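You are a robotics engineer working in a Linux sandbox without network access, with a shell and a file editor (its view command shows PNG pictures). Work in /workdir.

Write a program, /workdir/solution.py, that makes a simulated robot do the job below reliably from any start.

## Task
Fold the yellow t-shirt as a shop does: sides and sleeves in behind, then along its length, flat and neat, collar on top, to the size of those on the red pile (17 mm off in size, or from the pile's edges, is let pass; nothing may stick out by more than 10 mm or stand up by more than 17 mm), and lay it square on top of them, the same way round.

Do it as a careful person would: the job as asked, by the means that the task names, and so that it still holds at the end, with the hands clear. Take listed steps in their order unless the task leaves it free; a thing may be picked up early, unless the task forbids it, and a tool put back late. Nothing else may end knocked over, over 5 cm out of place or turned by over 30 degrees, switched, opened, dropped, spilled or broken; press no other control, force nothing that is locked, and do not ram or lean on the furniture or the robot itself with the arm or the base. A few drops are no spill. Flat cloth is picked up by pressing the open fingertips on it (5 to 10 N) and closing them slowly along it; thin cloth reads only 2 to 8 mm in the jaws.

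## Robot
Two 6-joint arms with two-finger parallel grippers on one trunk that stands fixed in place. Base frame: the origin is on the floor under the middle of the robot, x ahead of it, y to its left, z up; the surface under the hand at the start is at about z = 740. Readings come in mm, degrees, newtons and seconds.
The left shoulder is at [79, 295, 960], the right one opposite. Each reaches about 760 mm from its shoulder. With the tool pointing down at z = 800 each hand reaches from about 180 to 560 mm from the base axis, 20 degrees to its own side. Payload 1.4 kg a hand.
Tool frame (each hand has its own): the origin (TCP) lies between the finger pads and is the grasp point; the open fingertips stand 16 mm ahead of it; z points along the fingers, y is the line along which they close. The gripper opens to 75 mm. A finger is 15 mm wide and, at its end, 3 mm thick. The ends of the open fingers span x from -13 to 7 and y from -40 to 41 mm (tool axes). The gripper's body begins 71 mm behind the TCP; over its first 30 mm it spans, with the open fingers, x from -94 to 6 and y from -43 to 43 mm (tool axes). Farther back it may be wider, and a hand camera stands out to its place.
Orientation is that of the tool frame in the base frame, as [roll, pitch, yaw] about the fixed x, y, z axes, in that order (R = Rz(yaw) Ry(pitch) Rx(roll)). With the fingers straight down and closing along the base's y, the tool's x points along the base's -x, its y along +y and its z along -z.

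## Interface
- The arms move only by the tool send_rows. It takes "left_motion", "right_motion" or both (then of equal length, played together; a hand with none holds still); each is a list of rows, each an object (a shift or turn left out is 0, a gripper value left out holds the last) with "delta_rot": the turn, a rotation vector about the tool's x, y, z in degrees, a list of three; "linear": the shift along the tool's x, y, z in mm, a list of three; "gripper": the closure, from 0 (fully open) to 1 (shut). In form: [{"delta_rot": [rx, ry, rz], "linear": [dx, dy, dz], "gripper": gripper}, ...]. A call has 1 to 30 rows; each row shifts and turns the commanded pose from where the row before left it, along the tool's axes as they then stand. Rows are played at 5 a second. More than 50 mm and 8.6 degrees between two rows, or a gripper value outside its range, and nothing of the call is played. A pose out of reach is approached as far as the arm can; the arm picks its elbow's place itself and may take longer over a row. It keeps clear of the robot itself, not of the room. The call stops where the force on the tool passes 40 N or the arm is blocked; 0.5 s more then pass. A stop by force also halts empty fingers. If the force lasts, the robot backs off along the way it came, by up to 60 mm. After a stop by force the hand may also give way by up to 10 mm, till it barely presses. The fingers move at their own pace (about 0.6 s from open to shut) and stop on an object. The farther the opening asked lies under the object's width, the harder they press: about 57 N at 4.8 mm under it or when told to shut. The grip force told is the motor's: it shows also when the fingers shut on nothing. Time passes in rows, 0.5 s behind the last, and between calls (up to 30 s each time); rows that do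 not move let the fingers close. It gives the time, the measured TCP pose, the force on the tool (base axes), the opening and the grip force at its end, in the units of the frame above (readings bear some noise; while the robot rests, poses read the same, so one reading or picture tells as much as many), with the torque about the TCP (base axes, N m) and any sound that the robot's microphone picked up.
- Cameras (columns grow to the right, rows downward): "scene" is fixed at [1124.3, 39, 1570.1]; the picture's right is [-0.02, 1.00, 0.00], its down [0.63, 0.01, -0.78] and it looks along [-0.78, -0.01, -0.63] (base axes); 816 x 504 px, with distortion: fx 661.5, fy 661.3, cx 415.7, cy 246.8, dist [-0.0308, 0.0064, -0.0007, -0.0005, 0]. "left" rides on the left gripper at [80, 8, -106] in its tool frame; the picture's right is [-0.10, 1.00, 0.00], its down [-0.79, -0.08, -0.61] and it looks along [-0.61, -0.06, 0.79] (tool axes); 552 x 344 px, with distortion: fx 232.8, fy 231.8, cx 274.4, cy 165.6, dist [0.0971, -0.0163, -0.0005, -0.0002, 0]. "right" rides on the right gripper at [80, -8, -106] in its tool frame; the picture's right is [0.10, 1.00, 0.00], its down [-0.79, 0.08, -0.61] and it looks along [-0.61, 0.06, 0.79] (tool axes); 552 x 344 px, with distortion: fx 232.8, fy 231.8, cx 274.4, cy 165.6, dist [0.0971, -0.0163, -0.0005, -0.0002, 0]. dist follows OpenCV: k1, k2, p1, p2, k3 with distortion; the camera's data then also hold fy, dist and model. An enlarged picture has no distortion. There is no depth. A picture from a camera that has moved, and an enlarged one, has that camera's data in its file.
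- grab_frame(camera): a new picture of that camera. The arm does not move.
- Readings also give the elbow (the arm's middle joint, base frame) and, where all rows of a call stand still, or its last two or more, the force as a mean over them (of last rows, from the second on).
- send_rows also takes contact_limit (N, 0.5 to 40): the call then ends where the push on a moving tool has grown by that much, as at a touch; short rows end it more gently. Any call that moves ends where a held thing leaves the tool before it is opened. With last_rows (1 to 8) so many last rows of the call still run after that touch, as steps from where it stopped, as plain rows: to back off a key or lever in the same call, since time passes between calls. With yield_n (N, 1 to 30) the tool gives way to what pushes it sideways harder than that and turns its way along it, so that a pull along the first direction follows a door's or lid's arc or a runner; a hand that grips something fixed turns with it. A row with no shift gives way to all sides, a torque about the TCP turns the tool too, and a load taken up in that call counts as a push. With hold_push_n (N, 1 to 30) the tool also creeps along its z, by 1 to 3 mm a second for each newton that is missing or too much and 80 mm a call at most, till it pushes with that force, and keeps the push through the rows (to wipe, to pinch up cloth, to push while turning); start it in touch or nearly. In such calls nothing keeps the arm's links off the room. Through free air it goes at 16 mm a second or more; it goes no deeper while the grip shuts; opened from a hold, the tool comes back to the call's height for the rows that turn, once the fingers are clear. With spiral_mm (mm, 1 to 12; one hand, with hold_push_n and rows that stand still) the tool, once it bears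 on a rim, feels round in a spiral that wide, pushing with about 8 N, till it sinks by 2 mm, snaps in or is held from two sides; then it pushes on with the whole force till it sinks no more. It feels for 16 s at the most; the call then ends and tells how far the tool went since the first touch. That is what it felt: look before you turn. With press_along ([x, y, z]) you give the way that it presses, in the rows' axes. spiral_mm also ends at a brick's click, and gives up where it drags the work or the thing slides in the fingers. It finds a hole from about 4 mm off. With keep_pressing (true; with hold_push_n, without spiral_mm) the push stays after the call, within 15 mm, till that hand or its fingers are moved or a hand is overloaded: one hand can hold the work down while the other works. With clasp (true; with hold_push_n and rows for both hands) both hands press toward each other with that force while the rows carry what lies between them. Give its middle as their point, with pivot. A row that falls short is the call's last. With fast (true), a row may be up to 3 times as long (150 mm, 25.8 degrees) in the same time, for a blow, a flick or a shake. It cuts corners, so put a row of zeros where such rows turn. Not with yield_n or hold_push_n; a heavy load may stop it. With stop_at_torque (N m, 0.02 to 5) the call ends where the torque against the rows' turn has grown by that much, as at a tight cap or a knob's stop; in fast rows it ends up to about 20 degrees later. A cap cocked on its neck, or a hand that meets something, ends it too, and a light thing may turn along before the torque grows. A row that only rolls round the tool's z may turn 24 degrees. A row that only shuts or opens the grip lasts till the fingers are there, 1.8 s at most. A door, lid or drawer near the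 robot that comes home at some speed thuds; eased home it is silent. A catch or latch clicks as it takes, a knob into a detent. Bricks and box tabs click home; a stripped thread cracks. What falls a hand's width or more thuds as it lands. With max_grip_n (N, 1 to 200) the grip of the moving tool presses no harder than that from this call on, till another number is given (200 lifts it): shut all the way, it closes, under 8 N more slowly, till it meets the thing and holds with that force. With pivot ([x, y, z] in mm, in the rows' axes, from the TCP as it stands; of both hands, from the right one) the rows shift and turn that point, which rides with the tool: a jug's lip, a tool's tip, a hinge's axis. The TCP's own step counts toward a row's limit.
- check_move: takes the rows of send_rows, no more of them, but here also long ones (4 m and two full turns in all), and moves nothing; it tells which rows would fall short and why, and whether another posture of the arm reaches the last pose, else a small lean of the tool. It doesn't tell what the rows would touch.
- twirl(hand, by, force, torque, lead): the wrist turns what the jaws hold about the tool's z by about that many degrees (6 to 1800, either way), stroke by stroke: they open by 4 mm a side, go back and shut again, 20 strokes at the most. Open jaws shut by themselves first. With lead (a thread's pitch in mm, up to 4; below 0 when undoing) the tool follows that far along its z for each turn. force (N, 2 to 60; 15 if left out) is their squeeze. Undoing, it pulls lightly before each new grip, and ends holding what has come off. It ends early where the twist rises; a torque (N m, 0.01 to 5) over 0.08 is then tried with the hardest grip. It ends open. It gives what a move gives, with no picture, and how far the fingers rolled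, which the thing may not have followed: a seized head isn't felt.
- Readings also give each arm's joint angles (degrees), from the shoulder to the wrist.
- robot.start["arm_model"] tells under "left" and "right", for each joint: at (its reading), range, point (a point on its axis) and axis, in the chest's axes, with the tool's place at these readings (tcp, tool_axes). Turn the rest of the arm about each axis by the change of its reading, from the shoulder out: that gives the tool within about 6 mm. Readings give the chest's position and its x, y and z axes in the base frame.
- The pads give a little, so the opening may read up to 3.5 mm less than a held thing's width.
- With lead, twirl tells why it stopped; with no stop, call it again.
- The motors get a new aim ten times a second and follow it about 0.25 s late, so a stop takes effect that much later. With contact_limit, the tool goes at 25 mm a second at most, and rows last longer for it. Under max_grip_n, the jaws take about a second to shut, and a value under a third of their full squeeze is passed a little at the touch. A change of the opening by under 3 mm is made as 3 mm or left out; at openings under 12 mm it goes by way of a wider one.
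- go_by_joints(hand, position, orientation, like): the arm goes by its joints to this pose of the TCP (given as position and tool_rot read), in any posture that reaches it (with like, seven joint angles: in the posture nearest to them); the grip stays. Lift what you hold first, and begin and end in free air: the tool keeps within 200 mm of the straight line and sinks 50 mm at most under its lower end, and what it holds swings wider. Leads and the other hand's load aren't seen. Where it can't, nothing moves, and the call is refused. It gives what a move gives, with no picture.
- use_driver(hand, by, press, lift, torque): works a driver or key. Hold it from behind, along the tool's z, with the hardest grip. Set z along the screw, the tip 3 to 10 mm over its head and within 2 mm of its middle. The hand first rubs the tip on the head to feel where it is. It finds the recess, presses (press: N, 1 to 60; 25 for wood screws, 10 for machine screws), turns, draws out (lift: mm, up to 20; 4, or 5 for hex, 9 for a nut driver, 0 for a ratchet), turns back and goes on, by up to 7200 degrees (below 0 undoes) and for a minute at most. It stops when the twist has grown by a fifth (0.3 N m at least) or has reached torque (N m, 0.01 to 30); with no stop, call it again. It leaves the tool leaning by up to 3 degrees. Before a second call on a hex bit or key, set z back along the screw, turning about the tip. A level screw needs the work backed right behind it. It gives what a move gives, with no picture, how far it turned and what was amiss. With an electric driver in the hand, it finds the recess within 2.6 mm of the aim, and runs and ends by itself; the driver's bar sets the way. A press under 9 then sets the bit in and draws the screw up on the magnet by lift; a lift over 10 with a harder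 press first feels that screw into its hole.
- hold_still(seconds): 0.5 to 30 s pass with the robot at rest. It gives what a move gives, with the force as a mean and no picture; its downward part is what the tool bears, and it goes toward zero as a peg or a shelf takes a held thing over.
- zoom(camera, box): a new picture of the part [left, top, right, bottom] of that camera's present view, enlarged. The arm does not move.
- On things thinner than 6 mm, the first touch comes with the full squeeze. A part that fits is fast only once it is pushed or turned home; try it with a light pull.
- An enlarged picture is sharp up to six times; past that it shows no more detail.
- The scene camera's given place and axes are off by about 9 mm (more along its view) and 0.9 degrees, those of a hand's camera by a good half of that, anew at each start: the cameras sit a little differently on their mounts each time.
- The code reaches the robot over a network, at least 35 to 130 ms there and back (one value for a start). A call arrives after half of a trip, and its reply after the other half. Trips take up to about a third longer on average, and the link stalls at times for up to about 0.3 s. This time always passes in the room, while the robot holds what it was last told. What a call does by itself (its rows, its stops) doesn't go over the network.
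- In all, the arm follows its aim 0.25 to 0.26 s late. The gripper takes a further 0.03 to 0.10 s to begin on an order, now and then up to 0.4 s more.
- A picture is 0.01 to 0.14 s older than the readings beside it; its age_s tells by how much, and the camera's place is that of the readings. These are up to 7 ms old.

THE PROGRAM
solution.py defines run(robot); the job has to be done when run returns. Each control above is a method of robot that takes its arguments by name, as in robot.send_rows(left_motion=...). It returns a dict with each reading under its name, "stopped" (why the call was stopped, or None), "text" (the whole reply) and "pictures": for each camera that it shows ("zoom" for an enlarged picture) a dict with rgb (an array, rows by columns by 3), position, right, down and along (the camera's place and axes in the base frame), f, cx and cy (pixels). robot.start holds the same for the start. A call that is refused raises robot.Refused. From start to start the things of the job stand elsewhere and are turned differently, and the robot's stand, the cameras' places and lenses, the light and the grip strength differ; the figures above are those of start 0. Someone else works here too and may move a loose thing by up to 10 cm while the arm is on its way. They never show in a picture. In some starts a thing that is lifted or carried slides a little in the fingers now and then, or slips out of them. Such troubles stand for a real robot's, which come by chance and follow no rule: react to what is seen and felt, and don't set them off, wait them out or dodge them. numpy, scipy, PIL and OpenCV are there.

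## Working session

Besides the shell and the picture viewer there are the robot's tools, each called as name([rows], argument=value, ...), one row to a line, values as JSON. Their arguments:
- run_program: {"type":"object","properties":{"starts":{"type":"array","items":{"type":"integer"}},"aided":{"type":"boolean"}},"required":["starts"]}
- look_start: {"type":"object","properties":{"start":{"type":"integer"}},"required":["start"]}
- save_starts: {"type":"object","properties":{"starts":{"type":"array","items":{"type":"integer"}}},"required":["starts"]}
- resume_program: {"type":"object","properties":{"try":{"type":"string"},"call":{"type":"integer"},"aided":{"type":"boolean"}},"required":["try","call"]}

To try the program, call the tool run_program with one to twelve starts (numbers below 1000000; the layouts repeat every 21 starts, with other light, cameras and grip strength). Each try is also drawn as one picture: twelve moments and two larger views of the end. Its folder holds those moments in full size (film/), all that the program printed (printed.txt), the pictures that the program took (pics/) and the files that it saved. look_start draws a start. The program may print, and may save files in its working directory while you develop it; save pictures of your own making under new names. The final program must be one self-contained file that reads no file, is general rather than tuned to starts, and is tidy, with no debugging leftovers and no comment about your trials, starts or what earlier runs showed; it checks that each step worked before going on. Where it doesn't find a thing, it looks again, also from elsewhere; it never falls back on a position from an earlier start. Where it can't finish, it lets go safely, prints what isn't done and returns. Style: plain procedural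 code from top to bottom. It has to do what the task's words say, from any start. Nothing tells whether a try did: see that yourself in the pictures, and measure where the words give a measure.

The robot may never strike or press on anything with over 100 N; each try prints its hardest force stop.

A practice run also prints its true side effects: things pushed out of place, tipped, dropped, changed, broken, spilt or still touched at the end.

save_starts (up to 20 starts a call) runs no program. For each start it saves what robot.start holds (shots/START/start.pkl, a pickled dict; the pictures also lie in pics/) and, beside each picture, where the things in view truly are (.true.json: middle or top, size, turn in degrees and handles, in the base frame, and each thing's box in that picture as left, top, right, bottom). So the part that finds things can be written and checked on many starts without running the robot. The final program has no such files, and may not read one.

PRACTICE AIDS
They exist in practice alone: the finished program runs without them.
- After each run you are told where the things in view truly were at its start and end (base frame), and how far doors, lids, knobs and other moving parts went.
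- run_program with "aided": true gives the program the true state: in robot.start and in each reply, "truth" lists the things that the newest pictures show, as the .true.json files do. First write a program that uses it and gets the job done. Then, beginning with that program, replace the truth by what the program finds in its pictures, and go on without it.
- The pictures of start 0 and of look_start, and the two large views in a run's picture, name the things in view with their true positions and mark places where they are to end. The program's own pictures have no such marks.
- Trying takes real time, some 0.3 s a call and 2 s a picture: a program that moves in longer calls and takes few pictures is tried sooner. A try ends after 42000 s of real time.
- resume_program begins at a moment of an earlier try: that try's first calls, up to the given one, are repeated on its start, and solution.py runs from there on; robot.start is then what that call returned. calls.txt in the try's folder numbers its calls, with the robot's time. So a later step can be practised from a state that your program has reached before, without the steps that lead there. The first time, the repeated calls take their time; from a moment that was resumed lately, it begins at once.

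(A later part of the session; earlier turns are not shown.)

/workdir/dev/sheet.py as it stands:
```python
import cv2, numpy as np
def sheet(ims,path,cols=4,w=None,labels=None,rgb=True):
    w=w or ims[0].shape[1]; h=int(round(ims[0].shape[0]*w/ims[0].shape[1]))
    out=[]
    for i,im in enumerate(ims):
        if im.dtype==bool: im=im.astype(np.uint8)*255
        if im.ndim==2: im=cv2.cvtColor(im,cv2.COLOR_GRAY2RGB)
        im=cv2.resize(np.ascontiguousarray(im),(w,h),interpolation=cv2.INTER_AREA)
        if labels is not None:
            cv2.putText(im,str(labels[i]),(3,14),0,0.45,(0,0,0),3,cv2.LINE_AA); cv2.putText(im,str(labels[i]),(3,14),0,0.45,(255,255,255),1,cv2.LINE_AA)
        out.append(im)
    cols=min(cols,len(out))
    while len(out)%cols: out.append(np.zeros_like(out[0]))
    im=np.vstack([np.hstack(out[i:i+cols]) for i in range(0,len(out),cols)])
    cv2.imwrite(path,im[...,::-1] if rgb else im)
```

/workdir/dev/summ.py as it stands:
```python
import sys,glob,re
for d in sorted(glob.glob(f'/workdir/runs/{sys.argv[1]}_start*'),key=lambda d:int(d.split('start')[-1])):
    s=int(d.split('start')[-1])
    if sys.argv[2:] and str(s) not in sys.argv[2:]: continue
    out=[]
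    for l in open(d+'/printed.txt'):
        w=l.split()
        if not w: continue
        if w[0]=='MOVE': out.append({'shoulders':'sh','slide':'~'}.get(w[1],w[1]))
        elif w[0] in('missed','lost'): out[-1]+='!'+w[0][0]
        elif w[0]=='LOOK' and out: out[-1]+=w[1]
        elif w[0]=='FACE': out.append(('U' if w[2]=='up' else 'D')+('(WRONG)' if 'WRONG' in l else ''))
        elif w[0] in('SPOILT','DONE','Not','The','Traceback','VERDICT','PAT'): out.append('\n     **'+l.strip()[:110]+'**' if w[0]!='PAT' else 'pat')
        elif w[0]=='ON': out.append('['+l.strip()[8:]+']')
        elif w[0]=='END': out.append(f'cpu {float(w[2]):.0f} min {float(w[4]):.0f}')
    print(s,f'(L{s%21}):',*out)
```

```bash
cd /workdir/dev; for r in 030 031; do echo == $r; python3 summ.py $r | cut -c1-600; done; cat show.py dbg.py
```

```text
== 030
23 (L2): line#56 ends#68 cuffs#80 hem#92 D sh#107 D hem#122 D sh#137 D tug#152 D side#178 ~#189 side#209 ~#220 length!m#231 length#250 tow#262 [[-8.7 -5.9] turn -2.6 size [223.3 189.1] off 13.0] nudge#274 [[-3.2 -3. ] turn 0.7 size [224.8 192.5] off 4.5] pat pat pat#290 [[-3.5 -3.5] turn 0.5 size [224.5 193.2] off 4.6] U 
     **VERDICT size [0.6 9.1] corners [-4.1  2.1 -4.7 -0.  -2.8 -9.1 -2.2 -6.9] out 4.8 red 0** 
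     **DONE** 
     **The shirt is folded and lies on the pile.** cpu 78 min 88
24 (L3): line#62 line#77 ends#89 hem#101 U sh#116 D(WRONG) line#130 ends#142 hem#154 D sh#169 D tug#184 hem#196 D side#217 ~#231 side#251 ~#262 length#282 ~#293 tow#311 [[-5.7 -9.9] turn 5.5 size [229.3 185.5] off 21.3] nudge!m#325 [[ -6.  -11.4] turn 4.9 size [227.5 181.4] off 21.4] nudge#340 [[-3.3 -6.9] turn 5.4 size [230.5 189.3] off 18.1] nudge#353 [[-1.1 -3.5] turn -0.1 size [233.7 189.8] off 3.7] pat pat#366 [[-3.  -4.3] turn -0.1 size [234.9 189.2] off 4.6] pat#376 [[-2.6 -4.7] turn -0.1 size [236.8 188.7] off 4.9] U(WRONG) 
     **VERDICT size [10.1  7.5] corners [ 2.6 -1.1 -7.4 -0.8 -7.7 -8.3  2.3 -8.6] out 9.3 red 0** 
     **DONE** 
     **The shirt is folded and lies on the pile.** cpu 108 min 114
25 (L4): line#59 ends#71 D sh#86 D sh#104 D tug#119 D side#145 ~#156 side!l#169 
     **SPOILT a side is not folded in straight**#176 hem#188 D line#203 ends#215 U(WRONG) hem#230 U(WRONG) side!m#243 side#263 ~#274 side#300 ~#311 length!m#322 length#341 ~#352 tow!m#363 tow#375 [[ 2.7 -8. ] turn 0.1 size [210.3 182.7] off 8.2] pat pat pat#394 [[  2.7 -10.3] turn 2.2 size [212.8 187.8] off 14.5] nudge#407 [[ 1.5 -4.5] turn -3.9 size [212.7 186.4] off 12.0] nudge#420 [[ 3.8 -4.2] turn -2.9 size [217.3 187.5] off 9.9] pat pat pat#436 [[ 2.1 -4.6] turn -3.2 size [212.8 187.9] off 10.7] D 
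     **VERDICT size [-10.7   2.5] corners [  1.9  -9.4  12.9   2.5   2.4   0.2  -8.6 -11.7] out 13.1 red 0** 
     **SPOILT cloth sticks out the collar is not on top**#449 line#461 ends#473 hem#485 U sh#500 hem#512 D sh#529 D side#555 ~#569 side#589 ~#603 length#622 ~#633 tow#646 [[  7.9 -22.3] turn -9.0 size [221.2 185.6] off 40.7] nudge#659 [[  0.4 -13.2] turn -1.3 size [213.6 191.2] off 15.6] nudge#672 [[-0.8 -5.3] turn 3.5 size [210.9 199.4] off 11.8] nudge#685 [[-2.2 -3.7] turn 1.3 size [212.5 198.2] off 6.0] pat pat pat#701 [[-2.7 -6.4] turn 1.6 size [216.  201.3] off 9.4] nudge#714 [[ 1.  -1.8] turn 1.4 size [213.7 207.7] off 4.5] pat pat pat#730 [[ 0.1 -2.4] turn 3.2 size [217.7 209.1] off 8.5
     **VERDICT size [ 4.  23.6] corners [  2.2  11.9  -1.7  19.8  -9.1  -3.6  -5.2 -11.5] out 14.4 red 0** 
     **SPOILT it is not of the pile's size it is not square on the pile cloth sticks out**#758 line#770 ends#782 
     **Not done: dev time limit** cpu 205 min 216
27 (L6): line#56 line#68 ends#83 hem#95 D sh#110 D hem#128 D line#143 D sh#158 D sh#173 D tug#191 D sh#206 D side#229 ~#240 side#260 ~#271 length#292 tow#304 [[ -5.7 -21.3] turn -6.2 size [223.  188.4] off 33.8] nudge#316 [[-0.  -2.5] turn 1.9 size [224.3 185.5] off 6.2] pat pat pat#332 [[-0.4 -4.9] turn 2.1 size [226.3 188.4] off 9.1] U 
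     **VERDICT size [5.6 3.6] corners [ -1.1   1.   -6.5  -7.3   0.3 -10.8   5.8  -2.6] out 5.6 red 0** 
     **DONE** 
     **The shirt is folded and lies on the pile.** cpu 109 min 111
28 (L7): line#59 ends#74 hem#86 U sh#101 hem#116 D side#139 ~#150 side#170 ~#181 length!m#192 length#211 ~#225 tow#237 [[-2.6 -3.5] turn 8.7 size [237.3 192.3] off 22.6] nudge#249 [[-1.4  3.9] turn 2.8 size [239.7 196.1] off 10.0] nudge#261 [[-0.2  2.5] turn 1.4 size [243.4 193.2] off 5.5] pat#271 [[0.5 2.6] turn 0.9 size [243.8 192.1] off 4.5] U 
     **VERDICT size [17.9  7.4] corners [ 8.1  8.1 -9.9  4.4 -7.  -2.9 11.   0.8] out 14.3 red 0** 
     **SPOILT it is not of the pile's size cloth sticks out**#284 line#302 ends#317 hem#329 line#341 line#353 ends#371 U(WRONG) sh#386 hem#398 U sh#415 D hem#430 D sh#445 D side#467 ~#478 side#497 ~#508 length!m#519 length#538 ~#552 tow#567 [[ 3.5 -8.7] turn -7.4 size [223.  189.3] off 23.8] nudge#579 [[ 2.9 -2.6] turn -2.1 size [224.3 191.3] off 6.7] pat#589 [[ 2.5 -4. ] turn -2.3 size [225.5 192.9] off 8.6] U(WRONG) 
     **VERDICT size [1.9 8.3] corners [  7.2  -4.4   5.4   4.5  -2.3  -3.6  -0.5 -12.6] out 7.8 red 0** 
     **DONE** 
     **The shirt is folded and lies on the pile.** cpu 168 min 158
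31 (L10): line#56 ends#68 cuffs#80 hem#95 D tug#109 D tug#124 D sh#139 hem#151 D side#173 ~#184 side#203 ~#214 length#233 tow#245 [[-3.5 -8.5] turn 1.7 size [218.4 210.3] off 11.8] nudge#257 [[ 3.9 -5.3] turn 1.8 size [218.1 209.9] off 8.8] nudge#269 [[-3.1 -0.1] turn 0.5 size [222.4 211.3] off 4.1] U 
     **VERDICT size [ 1.8 23.7] corners [ -3.2  12.7  -5.   10.7  -3.1 -12.9  -1.3 -11. ] out 11.5 red 0** 
     **SPOILT it is not of the pile's size cloth sticks out**#279 line#291 ends#303 hem#318 D(WRONG) sh#332 hem#344 U sh#359 hem#371 D side#396 ~#407 side!m#422 side!m#437 side!m#454 side!m#476 side!m#494 side!m#511 side!m#528 
     **SPOILT a side is not folded in**#535 D sh#550 D sh#565 D hem#580 D sh#598 D side#621 ~#632 side#655 ~#666 length#685 tow#700 [[ -3.5 -15.4] turn -5.1 size [219.  197.8] off 25.6] nudge#712 [[ 1.  -2.8] turn 1.9 size [223.3 201.3] off 6.5] pat pat#725 [[-0.6 -1.3] turn 3.5 size [222.3 204.1] off 8.2] nudge#737 [[-1.7  2.6] turn 1.6 size [224. 206.] off 5.9] pat#747 [[-2.8  3.2] turn 1.5 size [226.3 207.4] off 6.2] U 
     **VERDICT size [ 4.2 20.2] corners [-3.5 16.2 -7.6 10.3 -2.1 -9.9  1.9 -3.9] out 3.8 red 0** 
     **SPOILT it is not of the pile's size it is not square on the pile**#757 line#769 ends#781 hem#793 hem#805 line#817 ends#832 line#844 ends#856 
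     **Not done: dev time limit** cpu 224 min 217
35 (L14): line#56 ends#71 hem#83 D sh#97 
     **Not done: the shirt is not spread out: no hand can lift it** cpu 28 min 36
42 (L0): line#59 ends#71 hem#83 U sh#98 hem#110 D side#132 ~#143 side#166 ~#177 length#196 ~#207 tow#219 [[-2.5  4.3] turn 9.7 size [245.6 201.3] off 26.5] nudge#232 [[ 4.5 -9.1] turn 2.4 size [237.9 212. ] off 14.1] nudge!m#243 [[ 3.6 -8. ] turn 3.0 size [240.  209.5] off 14.5] nudge#255 [[ 1.4 -2.9] turn 1.7 size [239.7 208.1] off 6.5] pat pat pat#271 [[-0.9 -3.2] turn 2.5 size [242.8 207. ] off 8.6] nudge#284 [[-1.5  3.5] turn 0.9 size [241.8 210.9] off 5.4] pat pat pat#301 [[-6.1  2. ] turn 1.4 size [238.2 207.2] off 8.6] U 
     **VERDICT size [19.9 15.7] corners [  1.4  12.6 -18.4   7.  -13.5  -8.6   6.3  -3. ] out 8.3 red 0** 
     **SPOILT it is not of the pile's size it is not square on the pile**#313 line#325 ends#337 line#349 ends#361 hem#373 line#385 ends#400 line#412 ends#427 hem#442 D sh#457 D hem#475 D side#501 ~#512 side#532 ~#543 length#563 ~#574 tow#587 [[-1.9 -1.3] turn 0.4 size [219. 205.] off 2.7] pat pat pat#603 [[-2.  -1.3] turn -0.0 size [219.4 204.4] off 2.1] pat pat#616 [[-1.2 -0.2] turn 1.2 size [219.2 206.4] off 3.4] U(WRONG) 
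     **VERDICT size [-5.5  6.2] corners [-6.1  5.1 -0.6  0.6  3.7 -5.5 -1.9 -1. ] out 5.7 red 0** 
     **DONE** 
     **The shirt is folded and lies on the pile.** cpu 167 min 170
43 (L1): line!m#55 line#70 ends#85 cuffs#97 line#112 ends#124 cuffs#136 D side#159 ~#170 side#190 ~#201 length#220 ~#231 tow#243 [[-4.5 -5.9] turn 1.1 size [223.2 200.4] off 8.0] nudge#255 [[-5.2 -4. ] turn 0.3 size [222.4 196.6] off 5.7] pat pat#268 [[-6.1 -5.2] turn 0.8 size [226.6 198.6] off 7.4] nudge#280 [[-4.5 -2.9] turn 1.8 size [226.7 197. ] off 7.6] U 
     **VERDICT size [-2.  11.9] corners [ -8.6   6.5  -6.5  -0.5  -0.4 -12.2  -2.5  -5.3] out 5.1 red 0** 
     **DONE** 
     **The shirt is folded and lies on the pile.** cpu 67 min 88
47 (L5): line#56 ends#68 U sh#83 hem#95 D side#120 ~#131 side#151 ~#162 length#182 ~#193 tow#205 [[-7.4 -7.1] turn 6.0 size [227.3 197. ] off 19.5] nudge!m#216 [[-8.2 -7.5] turn 5.2 size [223.8 197.8] off 18.0] nudge#228 [[ 0.8 -4.8] turn 5.6 size [228.4 195.2] off 16.4] nudge#240 [[-5.3  2.2] turn -0.2 size [230.1 195.2] off 5.7] pat pat pat#256 [[-7.8  0.6] turn -1.1 size [230.6 193.9] off 9.7] U 
     **VERDICT size [6.6 1.2] corners [ -2.7  -1.1  -9.2   3.3 -12.9   2.2  -6.4  -2.2] out 4.5 red 0** 
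     **DONE** 
     **The shirt is folded and lies on the pile.** cpu 65 min 75
54 (L12): line#62 ends#74 U sh#89 hem!m#102 line#117 ends#132 D sh#150 D tug#164 D tug#178 D hem#193 D sh#208 D hem#222 D tug#239 hem#251 D side#272 ~#283 side#303 ~#314 length#333 ~#344 tow#357 
     **SPOILT the shirt is not folded to the pile's size**#367 line#379 ends#391 U(WRONG) sh#409 line#421 ends#436 cuffs#451 hem#463 U sh#478 hem#493 D tug#508 D hem#523 D side#548 ~#562 side#578 ~#589 length#608 tow#620 [[  6.2 -12.6] turn -0.6 size [219.9 197.4] off 13.8] nudge#632 [[ 1.9 -5.1] turn -1.1 size [219.3 204.2] off 7.2] nudge#644 [[ 0.  -4.1] turn 0.1 size [217.2 204.9] off 4.2] pat pat#657 [[ 3.8 -5.5] turn -0.5 size [213.3 209.7] off 6.4] pat pat#670 [[ 0.9 -5.4] turn -0.3 size [218.6 207.6] off 6.0] U 
     **VERDICT size [-2.7 16.4] corners [  0.1   2.1   2.8   3.4   1.6 -13.   -1.  -14.2] out 4.3 red 0** 
     **SPOILT it is not of the pile's size**#680 line#692 ends#704 hem#716 line#728 line#740 ends#752 hem#764 line#776 
     **Not done: dev time limit** cpu 206 min 217
55 (L13): line#68 ends#83 line#95 line#110 ends#122 U sh#137 D side#159 ~#173 
     **SPOILT a side is not folded in straight**#180 line#195 ends#213 U sh#228 D hem#243 D tug#258 D tug#273 D side#295 ~#306 side#326 ~#337 ~#348 ~#359 length#397 ~#408 tow#426 
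     **SPOILT the shirt is not folded to the pile's size**#439 line#451 ends#466 cuffs#478 U(WRONG) hem#493 U sh#511 D hem#526 D side#549 ~#560 
     **SPOILT the shirt no longer lies flat**#567 line#579 ends#591 U sh#609 hem#621 D side#643 ~#654 side#673 ~#684 ~#695 length#724 
     **SPOILT the shirt is not folded to the pile's size**#731 line#746 ends#761 cuffs#773 hem#785 U sh#800 hem#812 
     **Not done: dev time limit** cpu 251 min 218
== 031
37 (L16): line#56 ends#71 cuffs#86 D hem ~#108 line#120 ends#132 U cuffs#150 U line#165 ends#180 D sh#198 line#213 ends#228 U line#246 ends!m#260 line#278 ends#296 D line#313 
     **Not done: dev time limit** cpu 383 min 120
44 (L2): line#56 ends#68 D sh#83 D side#105 side#124 side#141#148 length#169 ~#180 tow#193 [[ 9.3 -9.3] turn -2.9 size [221.9 196.3] off 15.0] nudge#205 [[ 0.5 -1.7] turn -0.7 size [222.2 195.4] off 3.1] pat pat pat pat pat pat pat#233 [[ 0.1 -2.8] turn -1.2 size [222.9 202. ] off 5.2] pat#243 [[-0.3 -3.4] turn -0.3 size [224.  199.1] off 3.9] D(WRONG) 
     **VERDICT size [-2.2 14.1] corners [ -0.9   3.1   1.2   4.1   0.3 -10.   -1.8 -11. ] out 6.6 red 0** 
     **SPOILT it is not of the pile's size**#253 line#268 ends#280 hem#292 line#304 line#319 
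     **Not done: dev time limit** cpu 109 min 118
46 (L4): line#59 ends#71 D sh#86 hem#98 D tug#112 D side#131 side#147 ~#158 side#174 side#193 length#215 ~#226 tow#238 [[17.9 -8.9] turn -7.2 size [228.1 212.2] off 32.0] nudge#251 [[ 8.5 -8.5] turn -3.1 size [235.  212.6] off 15.0] nudge#263 [[10.8 -6.5] turn -4.3 size [233.6 211.5] off 19.1] nudge#275 [[ 9.5 -4.6] turn -4.0 size [236.1 214.3] off 17.4] nudge#287 
     **SPOILT the shirt is not folded to the pile's size**#297 line#309 ends#324 D sh#342 D sh#357 D tug#372 D tug#387 D sh#402 
     **Not done: dev time limit** cpu 140 min 142
48 (L6): line#59 ends#71 line#83 ends#95 D sh#110 D side#136 side#152 side#168 side#185 length#204 ~#215 tow#227 [[6.6 2.1] turn 1.9 size [223.3 203. ] off 10.0] nudge#239 [[-3.1 -8.9] turn -0.1 size [229.5 213.9] off 9.1] pat pat pat pat pat#261 [[-2.9 -9.6] turn -0.3 size [229.7 215.8] off 10.3] U 
     **VERDICT size [ 5.8 29.8] corners [  0.6   4.6  -5.2   5.9  -6.4 -23.9  -0.6 -25.2] out 14.9 red 0** 
     **SPOILT it is not of the pile's size it is not square on the pile cloth sticks out**#274 line#286 ends#298 hem#310 D sh#325 D tug#343 D side#365 side#381 side#398#405 length#425 ~#436 tow#448 
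     **Not done: dev time limit** cpu 107 min 143
49 (L7): line!m#58 line#70 ends#85 cuffs#97 hem#109 D sh#124 D tug#139 D side#162 side#182 side#199 side#216 length#235 ~#246 tow#258 [[ 0.9 -4. ] turn -6.0 size [224.2 206.1] off 16.3] nudge#270 [[ 0.1 -1.5] turn -4.3 size [218.1 206.4] off 9.9] nudge#282 [[-2.   1.6] turn -2.5 size [219.3 202.6] off 6.5] pat pat pat pat pat pat#307 [[-2.  -0.2] turn -1.2 size [228.  206.7] off 4.2] U 
     **VERDICT size [-1.9 20.8] corners [ -0.8   7.8   1.2  12.6  -3.2  -8.2  -5.1 -13. ] out 8.9 red 0** 
     **SPOILT it is not of the pile's size**#317 line#329 
     **Not done: dev time limit** cpu 106 min 116
50 (L8): line#56 ends#68 D sh#83 D side#103 side#120 ~#131 side#148 side#165 length#186 ~#197 tow!m#208 tow#220 [[  3.  -10.7] turn -3.9 size [228.5 203.7] off 18.7] nudge#232 [[ 1.6 -3.4] turn -0.4 size [228.4 201.6] off 4.2] pat pat pat pat pat pat pat#260 [[ 0.5 -3.4] turn -0.3 size [230.9 206.4] off 4.0] pat pat#273 [[-0.4 -2.8] turn -0.1 size [232.2 205.4] off 3.0] D(WRONG) 
     **VERDICT size [ 9.  19.5] corners [  4.3   6.7  -4.7   7.1  -5.  -12.4   4.  -12.8] out 11.3 red 0** 
     **SPOILT it is not of the pile's size cloth sticks out**#285 line#300 ends#312 
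     **Not done: dev time limit** cpu 76 min 117
53 (L11): line#62 ends#77 U sh#92 D side#117 side#134 side#150 ~#161 ~#172 ~#183 length#202 ~#213 tow#226 [[  2.9 -11.2] turn -1.9 size [227.3 218.8] off 15.1] nudge#238 [[-12.3  -4.3] turn 3.0 size [227.7 213.3] off 18.0] pat pat pat pat pat pat#251 [[-10.1  -5.2] turn 4.6 size [228.3 212.9] off 19.1] pat pat#258 [[-10.3  -4.7] turn 4.7 size [227.2 213.2] off 19.3] nudge#270 [[-10.6  -1.6] turn 3.0 size [227.5 211.7] off 16.3] pat#280 [[-10.5   0.4] turn 12.5 size [241.3 212.6] off 36.4] U 
     **VERDICT size [16.8 23.5] corners [-28.   35.8 -39.1 -16.5   7.  -35.   18.1  17.4] out 18.3 red 0** 
     **SPOILT it is not of the pile's size it is not square on the pile cloth sticks out cloth stands up**#293 line#305 line#317 ends#329 hem#341 hem#359 U sh#377 D hem#391 D sh#409 D tug#423 
     **Not done: dev time limit** cpu 238 min 143
56 (L14): line#56 ends#74 line#89 ends#104 hem ~#132 line#144 ends#162 line#174 ends#195 line#207 ends#222 D sh ~#241 line#256 ends#271 line#283 
     **Not done: dev time limit** cpu 177 min 117
57 (L15): line#59 ends#71 cuffs#83 line#98 ends#113 U sh#128 hem#143 D side#162 side#179 side#196 side#216 ~#227 ~#238 length#257 tow#270 [[-8.6 -6.2] turn -1.3 size [219.  189.4] off 10.9] nudge#282 [[-2.2 -0. ] turn -0.3 size [223.  188.1] off 2.6] pat pat pat pat pat pat#307 [[-2.2 -2.5] turn 0.6 size [222.6 195.4] off 3.7] D(WRONG) 
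     **VERDICT size [-0.8 12. ] corners [-3.7  4.6 -2.9  2.3 -0.8 -9.7 -1.6 -7.4] out 4.1 red 0** 
     **DONE** 
     **The shirt is folded and lies on the pile.** cpu 88 min 117
59 (L17): line#65 ends#80 hem ~#102 U sh ~#121 D hem ~#143 U sh ~#165 D tug#183 D ~#197 ~#211 side#234 ~#245 side#268 length#287 ~#298 tow#310 [[  2.3 -17.9] turn -5.0 size [212.7 190.7] off 27.6] nudge#322 [[ 1.8 -9. ] turn 1.0 size [220.2 198.5] off 10.9] nudge#334 [[ 3. -8.] turn 2.6 size [221.  202.3] off 13.1] nudge#346 [[ 3.2 -4.2] turn 0.5 size [217.3 206.7] off 5.1] pat pat pat pat pat pat pat pat#374 [[ 3.3 -3.6] turn 2.8 size [223.5 207.7] off 9.1] nudge#386 [[ 1.7 -1.9] turn -1.7 size [218.6 207.2] off 5.3] pat pat pat pat#408 
     **Not done: dev time limit** cpu 237 min 140
61 (L19): line#62 ends#74 hem#86 D sh#100 D ~#117 
     **SPOILT the shirt no longer lies flat**#127 D tug#142 D side#164 
     **SPOILT a side is not folded in straight**#174 D sh#193 D sh#211 D sh#229 D line#244 ends#256 hem#271 U sh#286 hem#298 D tug#313 D tug#328 D side#354 
     **SPOILT a side is not folded in straight**#364 line#376 
     **Not done: dev time limit** cpu 229 min 122
76 (L13): line#65 ends#77 line#89 ends#101 U cuffs#116 hem#128 U sh#142 hem#154 D tug!l#169 D side#195 side#212 side#228 ~#239 ~#250 length!l#266 
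     **SPOILT the sides are not folded in to the pile's width**#273 line#285 line#303 ends#315 line#327 
     **Not done: dev time limit** cpu 206 min 122
"""show.py run [starts] : top-down pictures of all kept looks"""
from dbg import *
import glob,os
def draw(name,bot,views,k,size=760,res=2.0,centre=None):
    o=k['outline']; c=(o.max(0)+o.min(0))/2 if centre is None else centre
    im=top_view(bot,[v for v in views if v.camera!='scene'] ,c,size,res).copy()
    for t in k.get('truth') or []:
        if 'yellow' in t['name'] and 'own_corners' in t:
            for p,col in zip(t['own_corners']+[t['neck']],[(0,0,255),(0,200,255),(255,0,0),(255,0,255),(255,255,255)]):
                cv2.circle(im,tuple(top_px(np.array(p),c,size,res).tolist()),3,col,1,cv2.LINE_AA)
    for line in k.get('lines',[]): cv2.polylines(im,[top_px(np.array(line),c,size,res)],False,(0,0,0),1,cv2.LINE_AA)
    for p in k.get('marks',[]): cv2.drawMarker(im,tuple(top_px(np.array(p),c,size,res).tolist()),(0,0,0),cv2.MARKER_CROSS,7)
    return im
if __name__=='__main__':
    ims=[];lab=[]; opt=dict(a.split('=') for a in sys.argv[2:] if '=' in a); S=[a for a in sys.argv[2:] if '=' not in a]
    runs=[r for a in sys.argv[1].split(',') for r in ([f'{a}_start{s}' for s in S] or sorted((os.path.basename(p) for p in glob.glob(f'/workdir/runs/{a}_*')),key=lambda r:int(r.split('start')[1].split('_')[0])))]
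    for r in runs:
        for name,bot,views,k in eval('looks(r)[%s]'%opt.get('k',':')):
            ims.append(draw(name,bot,views,k,int(opt.get('size',700)),float(opt.get('res',2.2)))); lab.append(f"{r.split('start')[1]} #{k['n']} {name}")
    sheet(ims,'/workdir/view/a.png',int(opt.get('cols',6)),labels=lab)
"""Development helpers: top-down pictures and replay of logged runs."""
import sys; sys.path.insert(0,'/workdir/dev')
from lib import *
from rec import *
from sheet import sheet
np.set_printoptions(precision=1,suppress=True,linewidth=220)
def top_grid(centre,size,res):
    g=np.mgrid[size/2:-size/2:-res,size/2:-size/2:-res]
    return np.moveaxis(g,0,-1)+centre
def top_px(p,centre,size,res): return np.round(((size/2-(np.asarray(p)[...,:2]-centre))/res)[...,::-1]).astype(np.int32)
def top_view(bot,views,centre,size=800,res=1.5,z=None):
    P=at_height(top_grid(centre,size,res),z or bot.table_z+4).astype('f4'); acc=0; W=1e-12
    for v in views:
        C,A=camera_pose(bot,v); d=P-C
        ok=np.ones(v.rgb.shape[:2],'u1')
        if v.camera in HANDS and 'dist' in v.lens: ok[gripper_mask(v.camera)]=0
        ok=np.pad(ok[1:-1,1:-1],1); known=cv2.morphologyEx(v.masks.max(2),cv2.MORPH_CLOSE,disk(4))>0
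        w=np.minimum(cv2.distanceTransform(ok*known,cv2.DIST_L2,3)/10,1)**3+1e-6*ok
        w=seen_at(bot,v,w.astype('f4'),P)*(-d[...,2]/length(d))**16
        im=v.rgb.astype('f4')*np.exp([bot.casts[v.camera][0],0,bot.casts[v.camera][1]]).astype('f4')
        g=v.masks[...,0]>0
        if g.sum()>500: im*=160/np.median(im[...,1][g])
        acc=acc+seen_at(bot,v,im,P)*w[...,None]; W=W+w
    return np.clip(acc/W[...,None],0,255).astype('u1')
def things(robot,name): return [t for t in robot.truth if name in t['name']]
class Replay:
    """Answers calls from a log, in order."""
    Refused=RuntimeError
    def __init__(s,run):
        s.L=[e for e in load('/workdir/runs/'+run) if not e[1].startswith('note')]; s.i=0; s.start=s._get()
    def _get(s):
        d=dict(s.L[s.i][3]); s.i+=1; d['pictures']={c:dec(p) for c,p in d['pictures'].items()}
        if d.get('truth'): s.truth=d['truth']
        return d
    def note(s,*a,**k): pass
    def __getattr__(s,name):
        def call(**k):
            assert s.L[s.i][1]==name,(s.i,s.L[s.i][1],name)
            return s._get()
        return call
def slim(bot):
    return {k:v for k,v in vars(bot).items() if k in('errors','arms','scene_errors','table','table_z','pile','mounts','casts','fingertips')}|{'lenses':{h:{k:v for k,v in l.items() if k!='rgb'} for h,l in bot.lenses.items()}}
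def pack(views): return [{k:(cv2.imencode('.png',x,[cv2.IMWRITE_PNG_COMPRESSION,1])[1] if k=='rgb' else x) for k,x in vars(v).items() if k!='masks'} for v in views]
def unpack(k):
    bot=SimpleNamespace(**k['bot']); views=[]
    for d in k['views']:
        v=SimpleNamespace(**d); v.rgb=cv2.imdecode(v.rgb,1); v.masks=colour_masks(v.rgb,bot.casts[v.camera]); views.append(v)
    return bot,views
def notes(run,name): return [(e[0],e[2]) for e in load('/workdir/runs/'+run) if e[1]=='note:'+name]
def start_no():
    import os; return int(os.getcwd().split('start')[-1].split('_')[0])
def keep(robot,bot,name,shirt,**k):
    robot.note('look',what=name,bot=slim(bot),views=[{a:b for a,b in vars(v).items() if a not in('masks','rgb')} for v in shirt.views],outline=shirt.outline,truth=robot.truth,**k)
    y=things(robot,'yellow')
    print('LOOK',name,'area',len(shirt.points)*4,y[0] if y else None,flush=True)
def looks(run):
    """(name,bot,views,note) for each kept look; pictures are matched by camera place."""
    L=load('/workdir/runs/'+run); pics={}; out=[]
    for n,name,k,d in L:
        for c,p in d.get('pictures',{}).items(): pics[c,tuple(np.array(p['position'],float))]=p
        if name=='note:look':
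            bot=SimpleNamespace(**k['bot']); views=[]
            for x in k['views']:
                v=SimpleNamespace(**x); v.rgb=dec(pics.get((v.camera,tuple(v.told[0]))))['rgb']; v.masks=colour_masks(v.rgb,bot.casts[v.camera]); views.append(v)
            out.append((k['what'],bot,views,dict(k,n=n)))
    return out
def resumed(robot,run,what):
    """The bot as it was kept in an earlier run, with a known aim."""
    k=[e[2] for e in load('/workdir/runs/'+run) if e[1]=='note:look' and (e[2]['what']==what or e[0]==what)][-1]
    bot=SimpleNamespace(**k['bot'],robot=robot,reply=robot.start,views=[None]*50,aim_lost=set(HANDS),lookouts={h:lookouts(h) for h in HANDS})
    if 'left_position' not in bot.reply: bot.reply=robot.hold_still(seconds=0.5)
    robot.start=dict(robot.start,pictures=robot.grab_frame(camera='scene')['pictures'])
    bot.aim={h:read_joints(bot.reply,h) for h in HANDS}; regain_aim(bot)
    return bot,k
def variant():
    import os
    for i in range(100):
        try: os.mkdir(f'/tmp/variant/{i}'); return i
        except FileExistsError: pass
def guarded(f):
    def run(robot):
        import traceback
        try: f(Rec(robot))
        except Exception: traceback.print_exc(file=sys.stdout)
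        print('cpu',time.process_time(),time.strftime('%H:%M:%S')); print(' '*3000)
    return run
def close_up(bot,hand,tag=''):
    bot.robot.grab_frame(camera=hand)
def peek(bot,point,half=110,camera='scene',tag=''):
    """A zoomed picture round a point."""
    v=SimpleNamespace(camera=camera,nudge=np.zeros(3))
    if camera=='scene':
        if not hasattr(bot,'scene_pic'): bot.scene_pic=bot.robot.grab_frame(camera='scene')['pictures']['scene']
        v.told=told_pose(bot.scene_pic); lens=bot.scene_pic; W,H=816,504
    else:
        v.q=read_joints(bot.reply,camera); v.torques=weight_torques(AS_TOLD[camera],v.q); lens=bot.lenses[camera]; W,H=552,344
    C,A=camera_pose(bot,v); p=np.r_[point[:2],point[2] if len(point)>2 else bot.table_z+15]
    c=pixels_of(lens,(p-C)@A); r=lens['f']*half/length(p-C)*np.array([1,H/W]); c=np.clip(c,r,[W,H]-r)
    try: bot.robot.zoom(camera=camera,box=np.clip(np.r_[c-r,c+r],0,[W,H,W,H]).astype(int).tolist()); bot.robot.note('peek',tag=tag)
    except Exception as e: print('peek',e)
def look(bot,name,near,height=3,**k):
    s=find_shirt(bot,near,height); keep(bot.robot,bot,name,s,**k); return s
```

```bash
cd /workdir/dev; ./py show8.py 032 45 64 65 68 74 80 82 97 all=1 cols=7 res=1.3; echo
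```

```text
(no output)
```

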